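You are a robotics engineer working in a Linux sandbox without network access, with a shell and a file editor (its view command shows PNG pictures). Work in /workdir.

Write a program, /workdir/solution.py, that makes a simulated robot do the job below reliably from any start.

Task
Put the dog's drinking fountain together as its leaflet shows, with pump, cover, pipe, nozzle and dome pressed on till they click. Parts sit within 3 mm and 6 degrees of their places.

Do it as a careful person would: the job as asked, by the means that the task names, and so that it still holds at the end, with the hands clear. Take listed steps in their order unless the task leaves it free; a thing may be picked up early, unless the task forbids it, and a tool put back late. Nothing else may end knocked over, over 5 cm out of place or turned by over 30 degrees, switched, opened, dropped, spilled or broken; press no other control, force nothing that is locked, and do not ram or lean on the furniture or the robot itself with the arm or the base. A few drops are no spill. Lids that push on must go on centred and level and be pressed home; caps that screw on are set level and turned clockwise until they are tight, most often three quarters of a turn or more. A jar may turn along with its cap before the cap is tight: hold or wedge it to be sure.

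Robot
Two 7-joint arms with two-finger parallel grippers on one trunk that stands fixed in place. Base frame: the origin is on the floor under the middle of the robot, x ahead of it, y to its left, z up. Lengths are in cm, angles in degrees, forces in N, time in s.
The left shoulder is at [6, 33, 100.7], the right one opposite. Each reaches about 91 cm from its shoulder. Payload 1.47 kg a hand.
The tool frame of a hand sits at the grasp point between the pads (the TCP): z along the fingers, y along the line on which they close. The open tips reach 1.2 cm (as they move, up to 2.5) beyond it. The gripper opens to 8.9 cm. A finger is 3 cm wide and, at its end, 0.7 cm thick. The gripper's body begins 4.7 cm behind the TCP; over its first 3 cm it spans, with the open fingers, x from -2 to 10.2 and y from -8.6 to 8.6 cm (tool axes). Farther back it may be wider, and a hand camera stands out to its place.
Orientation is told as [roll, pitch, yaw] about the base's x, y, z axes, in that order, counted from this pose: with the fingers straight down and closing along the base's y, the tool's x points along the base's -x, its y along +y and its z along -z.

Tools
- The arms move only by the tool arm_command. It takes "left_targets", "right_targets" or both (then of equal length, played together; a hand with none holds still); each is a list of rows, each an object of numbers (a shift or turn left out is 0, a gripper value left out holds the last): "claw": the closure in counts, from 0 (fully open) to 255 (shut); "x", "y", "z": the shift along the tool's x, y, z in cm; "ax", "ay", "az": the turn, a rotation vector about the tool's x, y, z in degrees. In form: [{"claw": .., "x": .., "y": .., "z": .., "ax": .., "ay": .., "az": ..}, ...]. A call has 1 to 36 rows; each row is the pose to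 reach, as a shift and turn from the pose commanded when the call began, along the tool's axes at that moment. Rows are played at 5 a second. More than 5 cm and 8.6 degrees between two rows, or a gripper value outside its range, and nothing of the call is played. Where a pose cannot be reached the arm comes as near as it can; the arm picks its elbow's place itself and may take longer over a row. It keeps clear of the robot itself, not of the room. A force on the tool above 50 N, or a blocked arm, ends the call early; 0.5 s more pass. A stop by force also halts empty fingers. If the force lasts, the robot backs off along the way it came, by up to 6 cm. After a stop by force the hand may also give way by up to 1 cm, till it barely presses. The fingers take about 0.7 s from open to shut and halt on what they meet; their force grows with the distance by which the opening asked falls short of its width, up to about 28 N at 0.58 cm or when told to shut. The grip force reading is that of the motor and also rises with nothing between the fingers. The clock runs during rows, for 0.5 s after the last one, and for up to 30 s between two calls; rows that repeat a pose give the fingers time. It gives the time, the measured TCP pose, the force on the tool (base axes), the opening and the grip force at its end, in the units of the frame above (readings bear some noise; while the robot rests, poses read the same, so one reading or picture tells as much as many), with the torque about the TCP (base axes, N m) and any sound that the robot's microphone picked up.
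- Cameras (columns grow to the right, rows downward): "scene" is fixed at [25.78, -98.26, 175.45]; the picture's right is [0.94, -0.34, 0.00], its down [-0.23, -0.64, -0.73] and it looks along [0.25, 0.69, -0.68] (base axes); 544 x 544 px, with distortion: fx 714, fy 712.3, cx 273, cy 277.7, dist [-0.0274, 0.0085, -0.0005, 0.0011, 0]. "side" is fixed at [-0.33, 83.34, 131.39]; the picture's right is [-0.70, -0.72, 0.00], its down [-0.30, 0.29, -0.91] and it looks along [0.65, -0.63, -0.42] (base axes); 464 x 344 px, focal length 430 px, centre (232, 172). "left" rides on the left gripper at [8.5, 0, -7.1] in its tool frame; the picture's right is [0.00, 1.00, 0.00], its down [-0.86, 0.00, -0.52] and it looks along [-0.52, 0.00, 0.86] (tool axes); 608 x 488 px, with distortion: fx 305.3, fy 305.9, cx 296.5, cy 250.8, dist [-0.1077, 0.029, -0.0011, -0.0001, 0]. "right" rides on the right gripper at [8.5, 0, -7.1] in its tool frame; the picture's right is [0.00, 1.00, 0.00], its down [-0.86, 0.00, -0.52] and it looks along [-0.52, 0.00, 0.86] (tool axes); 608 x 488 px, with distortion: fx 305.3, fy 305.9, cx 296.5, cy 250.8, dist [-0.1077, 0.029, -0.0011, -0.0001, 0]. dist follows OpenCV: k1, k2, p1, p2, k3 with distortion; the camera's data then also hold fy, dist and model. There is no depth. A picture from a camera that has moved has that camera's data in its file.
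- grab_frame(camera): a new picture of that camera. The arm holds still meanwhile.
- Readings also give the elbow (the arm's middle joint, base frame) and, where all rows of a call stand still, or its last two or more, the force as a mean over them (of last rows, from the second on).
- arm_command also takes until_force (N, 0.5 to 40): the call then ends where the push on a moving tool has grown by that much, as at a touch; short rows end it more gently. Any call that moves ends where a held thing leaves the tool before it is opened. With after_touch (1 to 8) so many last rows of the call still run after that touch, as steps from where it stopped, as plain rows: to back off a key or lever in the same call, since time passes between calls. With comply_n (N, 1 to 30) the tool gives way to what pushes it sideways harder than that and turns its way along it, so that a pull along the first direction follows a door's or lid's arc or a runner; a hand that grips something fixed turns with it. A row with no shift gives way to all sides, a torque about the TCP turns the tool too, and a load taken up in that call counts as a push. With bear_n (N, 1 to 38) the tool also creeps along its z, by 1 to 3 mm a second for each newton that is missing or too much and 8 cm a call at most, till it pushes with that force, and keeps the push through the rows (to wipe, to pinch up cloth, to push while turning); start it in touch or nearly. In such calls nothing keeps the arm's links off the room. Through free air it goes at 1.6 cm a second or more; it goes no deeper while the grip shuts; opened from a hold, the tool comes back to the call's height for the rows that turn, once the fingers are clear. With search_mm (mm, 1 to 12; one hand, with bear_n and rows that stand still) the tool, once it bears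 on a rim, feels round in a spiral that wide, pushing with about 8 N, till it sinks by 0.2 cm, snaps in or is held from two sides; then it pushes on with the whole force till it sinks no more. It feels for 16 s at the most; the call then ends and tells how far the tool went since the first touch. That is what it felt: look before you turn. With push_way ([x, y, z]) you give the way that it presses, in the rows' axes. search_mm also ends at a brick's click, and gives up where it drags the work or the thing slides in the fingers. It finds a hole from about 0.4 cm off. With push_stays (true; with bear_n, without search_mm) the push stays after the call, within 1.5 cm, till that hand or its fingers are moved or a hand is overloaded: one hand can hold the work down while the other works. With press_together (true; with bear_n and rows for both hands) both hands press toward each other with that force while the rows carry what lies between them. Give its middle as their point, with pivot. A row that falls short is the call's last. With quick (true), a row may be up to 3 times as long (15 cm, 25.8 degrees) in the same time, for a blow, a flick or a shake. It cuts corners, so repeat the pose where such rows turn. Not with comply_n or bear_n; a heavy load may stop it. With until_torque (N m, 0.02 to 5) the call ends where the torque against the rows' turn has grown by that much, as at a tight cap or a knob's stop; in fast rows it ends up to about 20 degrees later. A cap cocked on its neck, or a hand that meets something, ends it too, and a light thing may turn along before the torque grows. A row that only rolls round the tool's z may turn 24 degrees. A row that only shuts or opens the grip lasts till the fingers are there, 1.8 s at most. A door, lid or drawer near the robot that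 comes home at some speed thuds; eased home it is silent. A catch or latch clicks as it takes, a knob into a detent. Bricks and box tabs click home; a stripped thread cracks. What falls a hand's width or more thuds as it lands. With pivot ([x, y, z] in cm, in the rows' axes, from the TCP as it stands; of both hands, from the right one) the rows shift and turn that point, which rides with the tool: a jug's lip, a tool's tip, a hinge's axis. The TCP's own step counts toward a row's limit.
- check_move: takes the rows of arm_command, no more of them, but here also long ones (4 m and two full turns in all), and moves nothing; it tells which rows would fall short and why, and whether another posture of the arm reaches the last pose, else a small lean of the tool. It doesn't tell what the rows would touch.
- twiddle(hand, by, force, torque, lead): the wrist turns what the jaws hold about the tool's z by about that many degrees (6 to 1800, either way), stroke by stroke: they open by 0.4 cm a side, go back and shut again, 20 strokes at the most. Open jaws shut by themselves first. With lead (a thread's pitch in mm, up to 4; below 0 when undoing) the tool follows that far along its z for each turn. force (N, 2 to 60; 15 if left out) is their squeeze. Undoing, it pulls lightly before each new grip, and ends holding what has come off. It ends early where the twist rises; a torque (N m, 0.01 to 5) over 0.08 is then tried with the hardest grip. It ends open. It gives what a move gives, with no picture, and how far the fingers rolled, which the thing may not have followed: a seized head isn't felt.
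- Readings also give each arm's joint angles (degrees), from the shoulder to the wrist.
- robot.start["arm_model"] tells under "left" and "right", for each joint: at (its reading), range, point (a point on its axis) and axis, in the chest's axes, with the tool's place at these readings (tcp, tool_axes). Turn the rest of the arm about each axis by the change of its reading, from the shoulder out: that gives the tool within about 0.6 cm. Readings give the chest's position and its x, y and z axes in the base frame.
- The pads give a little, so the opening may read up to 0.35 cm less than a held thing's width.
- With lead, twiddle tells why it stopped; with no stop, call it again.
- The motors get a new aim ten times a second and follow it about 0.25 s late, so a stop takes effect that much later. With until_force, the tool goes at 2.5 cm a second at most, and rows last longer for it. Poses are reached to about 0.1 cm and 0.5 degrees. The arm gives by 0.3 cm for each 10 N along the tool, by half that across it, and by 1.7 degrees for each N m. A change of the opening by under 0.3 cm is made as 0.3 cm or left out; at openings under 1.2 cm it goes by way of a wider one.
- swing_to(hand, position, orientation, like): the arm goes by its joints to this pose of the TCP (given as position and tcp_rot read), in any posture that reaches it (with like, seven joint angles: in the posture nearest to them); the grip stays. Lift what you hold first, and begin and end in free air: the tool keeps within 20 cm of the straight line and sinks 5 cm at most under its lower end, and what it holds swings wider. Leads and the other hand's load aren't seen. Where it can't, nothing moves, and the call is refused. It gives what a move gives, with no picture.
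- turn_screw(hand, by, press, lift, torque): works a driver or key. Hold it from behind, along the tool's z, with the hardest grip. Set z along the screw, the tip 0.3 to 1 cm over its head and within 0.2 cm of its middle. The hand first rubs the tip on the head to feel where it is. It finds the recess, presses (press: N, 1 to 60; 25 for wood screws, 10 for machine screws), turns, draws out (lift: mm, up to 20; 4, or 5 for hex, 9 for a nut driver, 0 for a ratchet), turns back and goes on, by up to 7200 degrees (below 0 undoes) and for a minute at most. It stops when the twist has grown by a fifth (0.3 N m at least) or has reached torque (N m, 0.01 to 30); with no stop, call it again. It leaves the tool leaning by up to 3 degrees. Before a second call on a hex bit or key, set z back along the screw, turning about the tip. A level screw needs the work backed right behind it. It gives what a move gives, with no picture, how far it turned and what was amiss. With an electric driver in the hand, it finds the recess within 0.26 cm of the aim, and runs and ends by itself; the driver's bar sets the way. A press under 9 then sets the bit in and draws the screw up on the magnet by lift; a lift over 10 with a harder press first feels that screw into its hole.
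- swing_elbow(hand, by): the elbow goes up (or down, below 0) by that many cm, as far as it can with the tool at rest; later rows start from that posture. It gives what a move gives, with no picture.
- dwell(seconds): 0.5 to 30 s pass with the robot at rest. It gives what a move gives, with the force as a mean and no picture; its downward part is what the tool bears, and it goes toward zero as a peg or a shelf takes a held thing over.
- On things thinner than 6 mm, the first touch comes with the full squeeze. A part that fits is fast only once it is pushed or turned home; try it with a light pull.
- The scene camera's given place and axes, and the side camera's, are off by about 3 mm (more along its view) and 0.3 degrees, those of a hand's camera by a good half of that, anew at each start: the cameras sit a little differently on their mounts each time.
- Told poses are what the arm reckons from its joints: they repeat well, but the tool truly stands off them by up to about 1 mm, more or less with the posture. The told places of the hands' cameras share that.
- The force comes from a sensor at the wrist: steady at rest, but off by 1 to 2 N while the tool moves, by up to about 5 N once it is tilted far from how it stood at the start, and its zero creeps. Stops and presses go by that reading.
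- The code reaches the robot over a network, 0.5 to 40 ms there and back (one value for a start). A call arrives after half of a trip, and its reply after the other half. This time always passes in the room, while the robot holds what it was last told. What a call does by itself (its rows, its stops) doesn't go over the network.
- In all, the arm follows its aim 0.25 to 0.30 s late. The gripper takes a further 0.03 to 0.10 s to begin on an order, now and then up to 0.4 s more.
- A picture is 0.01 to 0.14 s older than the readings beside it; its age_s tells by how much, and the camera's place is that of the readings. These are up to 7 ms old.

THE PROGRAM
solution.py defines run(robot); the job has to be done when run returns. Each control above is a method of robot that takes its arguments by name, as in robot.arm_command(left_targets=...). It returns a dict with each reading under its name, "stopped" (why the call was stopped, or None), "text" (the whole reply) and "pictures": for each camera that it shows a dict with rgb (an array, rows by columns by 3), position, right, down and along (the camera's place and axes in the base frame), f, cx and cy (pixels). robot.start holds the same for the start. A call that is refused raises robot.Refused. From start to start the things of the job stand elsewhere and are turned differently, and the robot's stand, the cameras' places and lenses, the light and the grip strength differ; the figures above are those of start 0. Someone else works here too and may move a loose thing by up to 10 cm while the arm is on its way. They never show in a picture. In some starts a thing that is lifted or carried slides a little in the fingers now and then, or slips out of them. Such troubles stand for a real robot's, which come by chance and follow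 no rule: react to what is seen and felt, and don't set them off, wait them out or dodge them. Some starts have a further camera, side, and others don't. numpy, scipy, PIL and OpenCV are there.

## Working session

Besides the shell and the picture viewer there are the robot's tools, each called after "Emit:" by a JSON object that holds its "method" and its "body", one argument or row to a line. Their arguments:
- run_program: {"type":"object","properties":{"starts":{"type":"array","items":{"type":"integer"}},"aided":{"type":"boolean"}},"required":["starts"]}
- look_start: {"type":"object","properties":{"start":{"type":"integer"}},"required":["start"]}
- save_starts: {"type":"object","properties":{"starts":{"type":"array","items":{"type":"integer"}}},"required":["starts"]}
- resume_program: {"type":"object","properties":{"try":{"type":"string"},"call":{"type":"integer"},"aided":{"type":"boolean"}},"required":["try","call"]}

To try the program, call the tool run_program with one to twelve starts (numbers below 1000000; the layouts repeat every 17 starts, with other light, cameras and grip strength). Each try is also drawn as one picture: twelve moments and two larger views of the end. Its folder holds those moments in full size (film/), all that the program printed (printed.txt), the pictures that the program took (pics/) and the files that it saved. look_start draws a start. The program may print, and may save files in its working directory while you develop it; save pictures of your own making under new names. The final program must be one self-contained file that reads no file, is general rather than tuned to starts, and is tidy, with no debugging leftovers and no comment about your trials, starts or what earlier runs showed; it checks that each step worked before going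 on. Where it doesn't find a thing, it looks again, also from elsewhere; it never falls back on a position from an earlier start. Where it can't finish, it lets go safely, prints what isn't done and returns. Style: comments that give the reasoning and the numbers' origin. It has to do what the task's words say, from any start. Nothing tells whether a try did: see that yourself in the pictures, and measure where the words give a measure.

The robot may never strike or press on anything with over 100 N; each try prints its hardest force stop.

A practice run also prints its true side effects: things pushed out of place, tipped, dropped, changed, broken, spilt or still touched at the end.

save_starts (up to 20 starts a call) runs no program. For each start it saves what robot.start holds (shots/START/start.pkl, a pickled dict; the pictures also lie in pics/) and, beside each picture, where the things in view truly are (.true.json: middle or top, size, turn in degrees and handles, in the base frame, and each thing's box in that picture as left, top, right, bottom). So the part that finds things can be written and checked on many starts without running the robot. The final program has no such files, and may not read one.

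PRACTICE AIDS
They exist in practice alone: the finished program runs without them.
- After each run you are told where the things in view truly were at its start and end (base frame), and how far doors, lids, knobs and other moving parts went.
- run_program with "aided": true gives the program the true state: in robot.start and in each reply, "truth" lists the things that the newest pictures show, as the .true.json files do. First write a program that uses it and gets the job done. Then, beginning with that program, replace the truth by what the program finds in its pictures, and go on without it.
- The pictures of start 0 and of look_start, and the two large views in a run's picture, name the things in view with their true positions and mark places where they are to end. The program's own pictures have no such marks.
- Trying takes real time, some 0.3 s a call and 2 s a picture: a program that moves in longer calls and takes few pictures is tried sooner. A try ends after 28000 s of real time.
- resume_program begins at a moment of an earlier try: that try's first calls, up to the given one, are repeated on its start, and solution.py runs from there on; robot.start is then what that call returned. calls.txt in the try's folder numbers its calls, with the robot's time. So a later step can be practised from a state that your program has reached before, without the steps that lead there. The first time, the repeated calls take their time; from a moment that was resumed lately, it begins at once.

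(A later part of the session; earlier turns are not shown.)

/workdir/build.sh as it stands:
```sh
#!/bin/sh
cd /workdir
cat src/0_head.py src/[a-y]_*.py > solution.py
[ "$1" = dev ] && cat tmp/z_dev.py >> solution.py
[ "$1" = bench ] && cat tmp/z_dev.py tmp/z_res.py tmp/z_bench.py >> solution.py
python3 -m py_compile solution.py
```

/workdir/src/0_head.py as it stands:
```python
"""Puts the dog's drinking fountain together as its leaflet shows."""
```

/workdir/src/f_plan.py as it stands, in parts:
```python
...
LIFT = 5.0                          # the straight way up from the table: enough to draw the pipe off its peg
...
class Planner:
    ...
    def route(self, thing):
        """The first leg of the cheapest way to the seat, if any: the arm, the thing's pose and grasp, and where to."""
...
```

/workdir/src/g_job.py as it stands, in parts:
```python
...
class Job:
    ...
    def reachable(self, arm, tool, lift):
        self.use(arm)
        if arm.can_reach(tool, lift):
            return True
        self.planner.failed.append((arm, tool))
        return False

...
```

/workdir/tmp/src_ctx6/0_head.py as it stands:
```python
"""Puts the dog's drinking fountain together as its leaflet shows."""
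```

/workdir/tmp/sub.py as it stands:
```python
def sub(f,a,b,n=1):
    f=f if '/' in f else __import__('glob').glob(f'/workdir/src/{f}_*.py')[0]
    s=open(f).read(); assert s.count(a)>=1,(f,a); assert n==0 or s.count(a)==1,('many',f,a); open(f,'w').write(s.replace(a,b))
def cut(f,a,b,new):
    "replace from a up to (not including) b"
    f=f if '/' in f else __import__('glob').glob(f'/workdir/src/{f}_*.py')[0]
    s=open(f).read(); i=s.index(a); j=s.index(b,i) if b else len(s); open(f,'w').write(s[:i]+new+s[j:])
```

```bash
cd /workdir && cat src/e_arm.py src/g_job.py
```

```text
# ---------------------------------------------------------------------------------------------
# One arm with its hand and camera.
# ---------------------------------------------------------------------------------------------

class Trouble(Exception):
    """A step did not go as it should. The work is then looked over, and the step tried again."""


DOWN = turn(X * 180)    # the fingers point down, and the camera is on the side away from the robot
STRAIGHT = 64.9         # from shoulder to wrist with the elbow straight, by the arm's model


def leaning(azimuth, tilt):
    """The hand with its fingers `tilt` off the vertical, pointing toward an azimuth."""
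    return turn(Z * azimuth) @ turn(Y * -tilt) @ DOWN


def between(first, last, step):
    """Poses on the straight way, at most `step` cm and 7.5 degrees apart (a row may turn by 8.6)."""
    count = max(1, int(np.ceil(max(gap(first, last) / (step, 7.5)))))
    way, spin = place_of(last) - place_of(first), rotation_of(inverse(first) @ last)
    return [shift(*way * k / count) @ first @ turn(spin * k / count) for k in range(1, count + 1)]


class Link:
    """The robot, with its latest readings and the count of push fits that have been heard to hold."""

    def __init__(self, robot):
        self.robot, self.readings, self.clicks = robot, dict(robot.start), 0

    def call(self, control, **arguments):
        try:
            reply = getattr(self.robot, control)(**arguments)
        except self.robot.Refused as refusal:
            raise Trouble(f"the robot refused ({refusal})") from None
        self.readings.update(reply)
        heard = str(reply.get("heard"))
        self.clicks += heard.count("snap") - heard.count("pop")
        return reply


class Arm:
    def __init__(self, link, side):
        self.link, self.side = link, side
        self.sign = 1 if side == "left" else -1
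        self.shoulder = SHOULDER * (1, self.sign, 1)
        self.home = shift(32, 50 * self.sign, 108) @ leaning(30 * self.sign, 0)
        self.mount, self.table_colour = np.zeros(3), None
        self.load = None        # the part in the fingers, with its pose in the tool frame

    def read(self, name):
        return np.array(self.link.readings[f"{self.side}_{name}"], float)

    @property
    def pose(self):
        roll, pitch, yaw = self.read("tcp_rot")
        return shift(*self.read("position")) @ turn(Z * yaw) @ turn(Y * pitch) @ turn(X * roll) @ turn(Y * 180)

    @property
    def opening(self):
        return float(self.read("gripper_width"))

    @property
    def holds(self):
        """Fingers that have lost a hard part close further; those that have lost the foam feel no spring."""
        return self.load and self.opening > width_of(self.load.kind) - 1.2 and self.read("grip_force") > 0.7

    @property
    def is_wound_up(self):
        """The arm picks its own elbow, and after wide moves it can be left with its joints near their stops."""
        return np.abs(self.read("joint angles")[[0, 2, 4]]).max() > 105

    def picture(self):
        reply = self.link.call("grab_frame", camera=self.side)
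        picture = Picture(reply["pictures"][self.side], self.pose, self.opening, self.mount)
        if self.table_colour is not None:
            picture.sort_colours(self.table_colour)
        return picture

    # What the arm can reach. These take one tool pose or an array of them.

    def wrist(self, poses):
        """By the arm's model the wrist lies 24.7 cm behind the TCP, and from there 7.6 cm toward the shoulder."""
        along = poses[..., :3, 2]
        behind = place_of(poses) - 24.7 * along
        inward = self.shoulder - behind
        return behind + 7.6 * unit(inward - along * (inward * along).sum(-1, keepdims=True))

    def stretch(self, poses):
        return length(self.wrist(poses) - self.shoulder)

    def azimuth(self, poses):
        return bearing(self.wrist(poses) - self.shoulder)

    def twist(self, poses):
        """How far the hand is rolled against the arm: about the last joint's angle, which ends at 175."""
        across, along = poses[..., :3, 0], poses[..., :3, 2]
        return wrap(bearing(across + along * across[..., 2:] / (1.0001 - along[..., 2:])) - self.azimuth(poses))

    def within_reach(self, pose, margin=0.3):
        for _ in range(3):
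            pose = shift(*heading(self.azimuth(pose)) * min(0, STRAIGHT - margin - self.stretch(pose))) @ pose
        return pose

    def sweep(self, last):
        """Poses from here to `last` on which the last joint turns the way that avoids its stop."""
        first, joint = self.pose, self.sign * self.read("joint angles")[6]
        twists = (joint + wrap(self.twist(first) - joint), self.twist(last))
        ends = np.array([[*place_of(pose), *rotation_of(tipping(-Z, pose[:3, 2])), self.azimuth(pose) + twist]
                         for pose, twist in zip((first, last), twists)])
        way = ends[1] - ends[0]
        count = 2 + int(max(length(way[:3]) / 3, np.hypot(length(way[3:6]), way[6]) / 6.5))
        return [shift(*row[:3]) @ turn(row[3:6]) @ turn(Z * row[6]) @ DOWN for row in np.linspace(*ends, count)]

    def can_reach(self, pose, lift):
        """Asks the robot itself, which also knows its joint limits and its own body."""
        way = [self.within_reach(above) for above in self.sweep(raised(pose, lift))[::-4][::-1]]
        return "every row is in reach" in self.link.call("check_move", **self.targets(self.rows(way + [pose])))["text"]

    # Moving.

    def rows(self, poses, origin=None):
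        steps = inverse(self.pose if origin is None else origin) @ np.array(poses)
        return [dict(zip(("x", "y", "z", "ax", "ay", "az"), map(float, [*place_of(step), *rotation_of(step)])))
                for step in steps]

    def targets(self, rows):
        return {f"{self.side}_targets": rows}

    def play(self, rows, **options):
        """Gives why the call was stopped, or None."""
        return self.link.call("arm_command", **self.targets(rows), **options)["stopped"]

    def move(self, *poses, step=4.0, touch=None):
        """Goes through the poses. With `touch` it ends on meeting that force, and then gives False."""
        options = {"until_force": touch} if touch else {}
        for _ in range(3):
            path = [row for ends in zip([self.pose, *poses], poses) for row in between(*ends, step)]
            while path:
                # 22 rows turn by less than half a turn, so that their rotation vectors are unambiguous.
                stopped = self.play(self.rows(path[:22]), **options)
                if not stopped:
                    del path[:22]
                elif "left the tool" in stopped and self.holds:
                    # A soft part can lose touch with a pad for a moment.
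                    del path[:1 + np.argmin([gap(self.pose, row).sum() for row in path[:22]])]
                elif touch and "as much as was asked" in stopped:
                    return False
                else:
                    raise Trouble(stopped)
            miss, poses = gap(self.pose, poses[-1]), poses[-1:]
            if all(miss < (0.8, 3)):
                return True
            if any(miss > (2, 6)):
                break
        raise Trouble("the arm fell short of its aim")

    def lower(self, pose):
        """Comes down on a pose from above, as steeply as the reach allows. False if it met something."""
        lifts = np.arange(0, self.pose[2, 3] - pose[2, 3] + 0.01, 1.5)[:0:-1]
        return self.move(*(self.within_reach(raised(pose, lift)) for lift in lifts), pose, touch=5)

    def sink(self, pose):
        """Feels its way down at 1.5 cm/s, at which the arm's lag adds only a few newtons to a touch."""
        return self.move(pose, step=0.3, touch=3)

    def grip(self, opening):
        """The claw's count runs linearly from 8.93 cm at 0 to shut at 255."""
        self.play([{"claw": float(np.clip((8.93 - opening) / 0.0352, 0, 255))}])

    def bend(self, by):
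        """How far beyond a touch the arm has to aim in order to push straight down.

        It is a spring of about 11 N/cm that skids outward by a sixth of what it is bent.
        """
        return -by * (Z + heading(self.azimuth(self.pose)) / 6)

    def relax(self, aim):
        """Takes the aim back to where the hand is, along the line on which the arm is bent."""
        self.play(self.rows(between(aim, self.pose, 0.5), aim))

    def bear(self, force, lowest, clicks=np.inf, steady=False):
        """Pushes straight down until that force, the height `lowest` or that count of clicks, and eases off.

        The steps yield to sideways force, which would shove the basin or lever a part off.
        A part that can tip gives no such force, so a `steady` hand also keeps to its place.
        """
        start = aim = self.pose
        unloaded, trim = self.read("ft_force"), np.zeros(3)
        for _ in range(25):
            felt, drift = self.read("ft_force") - unloaded, place_of(self.pose) - place_of(start)
            if felt[2] >= force or self.pose[2, 3] <= lowest or self.link.clicks >= clicks:
                break
            bent = place_of(aim) - place_of(self.pose)
            if bent[2] < -2.6:
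                # At 3 cm the arm would count as blocked. The robot's own press goes on, up to its 38 N.
                if self.play([{"z": 0}] * 10, bear_n=38, push_way=(unit(bent) @ aim[:3, :3]).tolist()):
                    return
                aim[:3, 3] = place_of(self.pose) + bent * (self.read("ft_force") - unloaded)[2] / felt[2]
                break
            trim += (0.02 * felt - 0.7 * steady * drift) * (1, 1, 0)
            last, aim = aim, aim @ turn(0.7 * rotation_of(inverse(self.pose) @ start))
            aim[:3, 3] = place_of(start) + trim + drift[2] * Z + self.bend(
                np.clip((force - felt[2]) / 15, 0.12, 0.45) - bent[2])
            if self.play(self.rows([aim], last)):
                return
        self.relax(aim)

    def rock(self, centre):
        """Pushes down with about 14 N while it wobbles three times round a point, by 3 degrees."""
        leans = [0 * Z] * 2 + [3 * heading(angle) for angle in range(0, 1080, 45)] + [0 * Z] * 3
        way = [shift(*centre + self.bend(1.3)) @ turn(lean) @ shift(*-centre) @ self.pose for lean in leans]
        if not self.play(self.rows(way)):
            self.relax(way[-1])

    def unwind(self):
        """Takes the usual posture, elbow up and wrist ahead, without moving the hand in the end."""
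        self.link.call("swing_to", hand=self.side, position=self.read("position").tolist(),
                       orientation=self.read("tcp_rot").tolist(), like=[-30, 10, 0, 120, 0, 70, 0])


# ---------------------------------------------------------------------------------------------
# The job.
# ---------------------------------------------------------------------------------------------

USUAL_LEVEL = 74.0      # a table's usual height: a first guess, until the fingertips have felt it
# Large and coloured things are sought first; what they account for can't be mistaken for a small one.
SOUGHT = (BASIN, HOLDER, PLATE, STAND, FILTER, FILTER, TOWER, PIPE, FOAM, DOME, COVER, NOZZLE, PUMP, IMPELLER)
# What is tried in turn if a part sticks: shifts, and a lean about the pads' axis, which the camera sees worst.
# The chamfers catch a part from about 0.15 cm off, and a snug one wedges at a lean of 2 degrees.
HOPS = [(0 * X, lean) for lean in (0, 3, -3)] + [
    (radius * heading(angle), 0) for radius, count in ((0.22, 4), (0.42, 8)) for angle in np.arange(count) * 360 / count]
ATTEMPTS = 10


class Job:
    def __init__(self, robot):
        self.link = Link(robot)
        self.arms = [Arm(self.link, side) for side in ("left", "right")]
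        self.arm = self.arms[0]     # the one at work; the other is parked
        self.scene = Scene(USUAL_LEVEL)
        self.planner = Planner(self.arms, self.scene)

    # Getting about.

    def use(self, arm):
        """Parks the other arm. An empty arm that is wound up is also unwound, at home where there is room for it."""
        for each in sorted(self.arms, key=lambda each: each is arm):
            unwind = each.is_wound_up and not each.load
            if (unwind or each is not arm) and gap(each.pose, each.home)[0] > 2:
                self.travel(each, each.home)
            if unwind and each.is_wound_up:
                with suppress(Trouble):
                    each.unwind()
        self.arm = arm or self.arm

    def travel(self, arm, goal, opening=None):
        """Takes a hand to above a pose, keeping 3 cm beside and 1.5 cm over all that stands on the way.

        An empty hand also stays above the tallest part, in case that has been moved. A full one only stays
        above the basin's rim, so that a part that slips has not far to fall.
        """
        scene = self.scene
        floor = scene.level + (BASIN.body.height if arm.load else STAND_TOP + PIPE.body.height)
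        heights = widened(np.maximum(scene.heights(scene.stack + scene.loose, with_foreign=True), floor), 3) + 1.5
        skin = [hand_skin(round(width), 0)[0] for width in (arm.opening, opening or 0)]
        skin = np.concatenate(skin + [carry(load.pose, load.kind.body.corners) for load in [arm.load] if load])
        way = np.array(arm.sweep(goal))
        for _ in range(2):
            points = np.concatenate([carry(way, skin), arm.wrist(way)[:, None] + WRIST], 1)
            needed = way[:, 2, 3] + np.maximum((heights[cells(points)] - points[..., 2]).max(1), 0)
            needed = ndimage.maximum_filter1d(needed, 3)
            way[:, 2, 3] = np.minimum(np.maximum.accumulate(needed), np.maximum.accumulate(needed[::-1])[::-1])
            way = np.array([arm.within_reach(pose) for pose in way])
        if opening is not None and abs(opening - arm.opening) > 0.3:
            arm.move(way[0])
            arm.grip(opening)
        arm.move(*way)

    def reachable(self, arm, tool, lift):
        self.use(arm)
        if arm.can_reach(tool, lift):
            return True
        self.planner.failed.append((arm, tool))
        return False

    # Looking.

    def look(self):
        """A picture from where the hand is, by which the hold on the part in it is brought up to date."""
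        arm = self.arm
        picture = arm.picture()
        if arm.load:
            arm.load = hold_in(picture, arm.load)
            if arm.load.score < FAIR / 2:
                raise Trouble("it is not in the fingers as it was taken")
            picture.add_to_hand(arm.load.kind.body, picture.tool @ arm.load.pose)
        return picture

    def view(self, x, y, height):
        """A picture from above a place. The camera looks a little ahead, past the open fingers."""
        self.use(self.arms[int(y < 0)])
        eye = shift(x, y, self.scene.level + height) @ leaning(0, 39)
        self.travel(self.arm, self.arm.within_reach(eye @ shift(*-CAMERA_PLACE), margin=5), WIDEST)
        return self.look()

    def survey(self):
        """From 42 cm up, three pictures a side show all of the table that the arms reach, twice over."""
        scene, pictures = self.scene, []
        for arm in self.arms:
            own = [self.view(54, arm.sign * y, 42) for y in (52, 30, 8)]
            arm.mount = np.median([mount_error(picture) for picture in own], 0)
            arm.table_colour = table_colour(own, scene.level)
            for picture in own:
                picture.eye += picture.tool[:3, :3] @ arm.mount
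                picture.sort_colours(arm.table_colour)
            pictures += own
        scene.map_table(pictures)
        for kind in SOUGHT:
            scene.search(kind, pictures, thorough=False)
        self.take_stock()
        if not scene.stack:
            raise Trouble("the basin is nowhere to be seen")
        spot = next(self.planner.stops(PUMP, lying=False))[0].poses[0]
        scene.level += self.feel(place_of(spot), opening=0, span=2.0, force=3)
        for thing in scene.stack + scene.loose:
            thing.pose = scene.rested(thing)

    def missing(self):
        kinds = list(SOUGHT)
        for thing in self.scene.stack + self.scene.loose:
            kinds.remove(thing.kind)
        return kinds

    def take_stock(self):
        """Looks for all that is missing from closer by: where there is a lead, and else all over the table."""
        scene, visited = self.scene, []
        all_over = [(x, y) for y in (50, 30, 10, -10, -30, -50) for x in (54, 72)]
        while self.missing():
            spots = [lead for kind in self.missing() for lead in scene.leads.get(kind, [])] + all_over
            spots = [spot for spot in spots if all(apart(spot, other) > 4 for other in visited)]
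            if not spots:
                break
            visited.append(spots[0])
            with suppress(Trouble):
                picture = self.view(np.clip(spots[0][0] - 5, 44, 74), spots[0][1], 24)
                scene.map_table([picture])
                for kind in self.missing():
                    scene.search(kind, [picture])
        scene.leads.clear()

    def review(self, target=None):
        """Makes sure, before the hand goes down, that all in its sight is still where it was."""
        scene, picture = self.scene, self.look()
        gone = scene.sift(picture, target) + scene.stack[:scene.shows_gap(scene.stack[0], picture)]
        if gone:
            raise Trouble(f"the {gone[0].kind.name} is no longer where it was")

    def look_round(self, place):
        """After a trouble: finds the fountain again, and sees what has moved round it and round a place."""
        scene = self.scene
        for spot in (scene.stack[0].middle, place):
            picture = self.view(np.clip(spot[0] - 6, 44, 74), spot[1], 34)
            if spot is not place:
                scene.locate_stack([picture])
            scene.sift(picture)

    # Handling.

    def pick(self, thing):
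        """Takes a part up, and gives the site that it is to go to."""
        kind, planner = thing.kind, self.planner
        for _ in range(8):
            route = planner.route(thing)
            if not route or self.reachable(route[0], route[1] @ route[2], LIFT):
                break
        if not route:
            # It may have been seen wrongly, so it is sought anew.
            self.scene.doubt(thing)
            raise Trouble("there is no way to bring it to its place")
        arm, pose, grasp, onward = route
        self.travel(arm, pose @ grasp, WIDEST)
        # It is looked at from above, and again with the fingertips just over it.
        for stage in ("above", "close"):
            self.review(thing)
            site = planner.site_of(thing)
            pose = nearest(site.poses, pose)
            tool = pose @ grasp
            if angle_between(tool[:3, 2], arm.pose[:3, 2]) > 8 or site.room.shortfall(tool, site.fingers) > 0.65:
                raise Trouble("it has to be taken in another way")
            if stage == "above":
                arm.grip(sum(site.fingers))
                top = carry(thing.pose, kind.body.corners)[:, 2].max()
                tool = lowered_to(top + 1, tool, sum(site.fingers))
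            if not arm.lower(tool):
                raise Trouble("the hand met something on its way down")
        # A soft part is squeezed by no more than it takes to carry it: about 3 N.
        arm.grip(width_of(kind) - 1.6 * kind.give if kind.give else 0)
        if not -0.7 - kind.give < arm.opening - width_of(kind) < 0.4:
            self.scene.doubt(thing)
            arm.grip(sum(site.fingers))
            raise Trouble("the fingers did not close on it as they should")
        self.scene.lose(thing)
        shown = thing.pose if kind.repeat and not is_lying(thing) else pose
        arm.load = Thing(kind, inverse(raised(tool, arm.pose[2, 3] - tool[2, 3])) @ shown)
        arm.move(raised(arm.pose, LIFT), step=1.5)
        return onward

    def place_for(self, sites):
        """The best site and pose for the part in the hand that the arm agrees to."""
        arm = self.arm
        for _ in range(8):
            site, pose = self.planner.placing(arm, arm.load.pose, sites)
            if self.reachable(arm, pose @ inverse(arm.load.pose), site.lift):
                return site, pose
        raise Trouble("the arm does not reach its place")

    def release(self):
        arm = self.arm
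        arm.grip(width_of(arm.load.kind) + RELEASE_GAP)
        arm.load = None
        arm.move(arm.within_reach(raised(arm.pose, 4)), step=1.5)

    def set_down(self, sites):
        """Puts the part in the hand on the table."""
        arm = self.arm
        _, pose = self.place_for(sites)
        self.travel(arm, pose @ inverse(arm.load.pose))
        self.review()
        tool = pose @ inverse(arm.load.pose)
        if not arm.lower(raised(tool, 0.8)):
            raise Trouble("something is in the way on the table")
        arm.sink(raised(tool, -0.5))
        self.scene.loose.insert(0, Thing(arm.load.kind, pose))
        self.release()

    def fit(self):
        """Puts the part in the hand on the fountain."""
        arm, scene, kind = self.arm, self.scene, self.arm.load.kind
        site, pose = self.place_for([self.planner.seat(kind)])
        tool = raised(pose @ inverse(arm.load.pose), site.lift)
        # The part hides its seat from the camera, so the first look is from beside it.
        self.travel(arm, shift(*-heading(bearing(tool[:3, 0])) * (kind.body.radius + 2)) @ tool)
        pictures = []
        for lift in (site.lift, kind.entry + 1.2):
            pictures.append(self.look())
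            if not scene.locate_stack(pictures):
                raise Trouble("the fountain is not to be seen")
            site = self.planner.seat(kind)
            pose = nearest(site.poses, pose)
            tool = pose @ inverse(arm.load.pose)
            stop = max(0, site.room.shortfall(tool, site.fingers))
            if stop > kind.drop + 0.4:
                raise Trouble("as it is held now, the hand has no room")
            if lift == site.lift:
                self.travel(arm, raised(tool, lift))
                if not arm.lower(raised(tool, kind.entry + 1.2)):
                    raise Trouble("it met something above its place")
        try:
            if kind is FOAM:
                # While it is squeezed it is too oval to pass. Let go on the pump, it springs round and slides down.
                arm.sink(raised(tool, kind.entry))
                arm.grip(width_of(kind) + 0.15)
            elif not any(self.insert(shift(*hop) @ pose @ turn(arm.load.pose[1, :3] * lean), stop) for hop, lean in HOPS):
                raise Trouble("it does not go in")
        except Trouble:
            # What leaves the fingers right over its seat may well drop into it. The press will tell.
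            if arm.holds:
                raise
        scene.stack.append(Thing(kind, pose))
        self.release()

    def insert(self, pose, stop):
        """Feels the part in the hand down to `stop` above a pose. False if it sticks at the start of its guide."""
        arm, kind, clicks = self.arm, self.arm.load.kind, self.link.clicks
        tool = pose @ inverse(arm.load.pose)
        arm.move(raised(tool, kind.entry + 0.5))
        if not arm.sink(raised(tool, stop - 0.1)):
            arm.bear(13 if kind is NOZZLE else 6, tool[2, 3] + stop, clicks + 1)
        if kind is NOZZLE and self.link.clicks == clicks:
            # Its short bore wedges on the pipe, and forced from there it would end up aslant.
            arm.rock(carry(arm.pose @ arm.load.pose, kind.entry / 2 * Z))
        if not arm.holds:
            raise Trouble("it has left the fingers")
        if self.link.clicks > clicks or arm.pose[2, 3] - tool[2, 3] < max(stop + 0.25, kind.entry - 0.5, 0.7 * kind.entry):
            return True
        arm.move(raised(arm.pose, 0.4))
        return False

    def feel(self, point, opening, span, force, clicks=np.inf):
        """Sets the fingertips on a point and presses; gives how much higher than thought it is."""
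        for _ in range(8):
            arm, tool = self.planner.pressing(point, opening, self.arm)
            if self.reachable(arm, tool, 3):
                break
        self.travel(arm, raised(tool, span), opening)
        if arm.lower(raised(tool, span)) and not arm.sink(raised(tool, -span)):
            arm.bear(force, tool[2, 3] - span, clicks, steady=True)
        height = arm.pose[2, 3] - tool[2, 3]
        arm.move(raised(arm.pose, 1.5))
        return height

    def unclicked(self):
        return sum(thing.kind.clicks for thing in self.scene.stack) - self.link.clicks

    def press(self):
        """Presses the part that was put on last home. A push fit proves that by its click, another by its height."""
        thing = self.scene.stack[-1]
        kind = thing.kind
        opening, point = kind.face
        for _ in range(3):
            if kind.clicks and self.unclicked() <= 0:
                return
            # The push fits all lie in one line, so a press on the last also fastens any that has sprung loose.
            # The robot itself stops at 50 N.
            force, clicks = (44, self.link.clicks + self.unclicked()) if kind.clicks else (5, np.inf)
            height = self.feel(carry(thing.pose, point), opening, kind.entry / 2 + 0.3, force, clicks)
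            if height < -0.35 - kind.give or height < 0.3 and not kind.clicks:
                break
        if kind.clicks and self.unclicked() <= 0 or -0.35 - kind.give <= height < 0.3:
            return
        self.scene.lose(thing)
        if height > 0:
            self.scene.loose.insert(0, Thing(kind, raised(thing.pose, height), perched=True))
        raise Trouble(f"its top is {height:+.1f} cm off")

    def empty_hand(self):
        arm = self.arm
        if not arm.holds:
            arm.load = None
        if arm.load:
            self.set_down([site for sites in self.planner.stops(arm.load.kind, lying=True) for site in sites])

    def assemble(self, step):
        """One step of the leaflet, tried until it is done."""
        kind, scene, troubled = ORDER[step], self.scene, None
        for _ in range(ATTEMPTS):
            try:
                self.empty_hand()
                if troubled is not None:
                    with suppress(Trouble):
                        self.look_round(troubled)
                while len(scene.stack) < step + 2:
                    self.take_stock()
                    if not scene.of_kind(kind):
                        raise Trouble("it is nowhere to be seen")
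                    site = self.pick(scene.of_kind(kind)[0])
                    self.fit() if site.is_seat else self.set_down([site])
                return self.press()
            except Trouble as trouble:
                print(f"The {kind.name}: {trouble}.")
                troubled = place_of(self.arm.pose)
                scene.leads.setdefault(kind, []).insert(0, troubled)
        raise Trouble(f"the {kind.name} could not be fitted")

    def leave(self):
        """Sets down what is still in the hand, if need be right where it is, and takes the hands away from the work."""
        for last_resort in (False, False, True):
            try:
                if last_resort and self.arm.holds:
                    self.arm.sink(lowered_to(self.scene.level, self.arm.pose, self.arm.opening))
                    self.release()
                self.empty_hand()
                return self.use(None)
            except Trouble as trouble:
                print(f"In leaving: {trouble}.")


def run(robot):
    job = Job(robot)
    try:
        job.survey()
        for step in range(len(ORDER)):
            job.assemble(step)
        if job.unclicked() > 0:
            raise Trouble("all parts are in place, but not every push fit has been heard to click")
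        print("The fountain is put together.")
    except Trouble as trouble:
        print(f"Not done: {trouble}.")
    job.leave()
```

```bash
cd /workdir && cat > tmp/ed.py <<'EOF'
from sub import *
sub('g','''            if not route or self.reachable(route[0], route[1] @ route[2], LIFT):
                break
        if not route:
''','''            if route and self.reachable(route[0], route[1] @ route[2], LIFT):
                break
        else:
''')
EOF
grep -n "def route" -A45 src/f_plan.py
```

```text
197:    def route(self, thing):
198-        """The first leg of the cheapest way to the seat, if any: the arm, the thing's pose and grasp, and where to."""
199-        tools, holds = grasps(thing.kind)
200-        seat = self.seat(thing.kind)
201-        (here, poses), there = self.ways(self.site_of(thing), tools), self.ways(seat, tools)[0]
202-        if np.isinf(here.min()):
203-            here, poses = self.ways(self.site_of(thing), tools, reserve=-0.8)
204-        options = [(here + holds + there, seat)]
205-        if options[0][0].min() > self.EASY:
206-            for sites in self.stops(thing.kind, lean_of(thing) > 25, without=[thing]):
207-                stays = [self.ways(site, tools)[0] for site in sites]
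208-                onwards = [self.DETOUR + (stay + holds + there).min() for stay in stays]
209-                for site, stay, onward in zip(sites, stays, onwards):
210-                    by_upright = self.DETOUR + (stay + holds + stays[0]).min() + onwards[0]
211-                    options.append((here + holds + stay + min(onward, by_upright), site))
212-        costs, site = min(options, key=lambda option: option[0].min())
213-        arm, grasp = np.unravel_index(costs.argmin(), costs.shape)
214-        return (self.arms[arm], poses[arm, grasp], tools[grasp], site) if np.isfinite(costs.min()) else None
215-
216-    def placing(self, arm, held, sites):
217-        """The best of the sites for a part that is held in this way, and the part's pose there."""
218-        index = self.arms.index(arm)
219-        options = [(costs[index, 0], site, poses[index, 0]) for site in sites
220-                   for costs, poses in [self.ways(site, inverse(held)[None], reserve=0)]]
221-        cost, site, pose = min(options, key=lambda option: option[0], default=(np.inf, None, None))
222-        if np.isinf(cost):
223-            raise Trouble("there is no way to put it down as it is held")
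224-        return site, pose
225-
226-    def pressing(self, point, opening, preferred):
227-        """An arm and a tool pose with the lowest corners of the fingertips on a point of the fountain."""
228-        tools = [leaning(0, tilt) for tilt in (0, 8, 16, 24, 32)]
229-        pads = [pad_outline(tool, opening) for tool in tools]
230-        tools = np.array([shift(*-pad[pad[:, 2] < pad[:, 2].min() + 0.01].mean(0)) @ tool for tool, pad in zip(tools, pads)])
231-        # The tips are meant to touch, so their margin is given up.
232-        site = Site(Room(self.scene, self.scene.stack[1:]), shift(*point) @ TURNS, (opening, 0), lift=3, slack=0.35)
233-        costs, poses = self.ways(site, tools)
234-        costs += [[0 if arm is preferred else 0.35] for arm in self.arms]
235-        if np.isinf(costs.min()):
236-            raise Trouble("there is no way to press it home")
237-        arm, index = np.unravel_index(costs.argmin(), costs.shape)
238-        return self.arms[arm], poses[arm, index] @ tools[index]
```

```bash
cd /workdir && cat > tmp/ed.py <<'EOF'
from sub import *
sub('g','''            if not route or self.reachable(route[0], route[1] @ route[2], LIFT):
                break
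        if not route:
''','''            if not route or self.reachable(route[0], route[1] @ route[2], LIFT):
                break
            route = None
        if not route:
''')
EOF
(cd tmp; python3 ed.py) && ./build.sh dev && cp -r src tmp/src_ctx7
```

```text
(no output)
```

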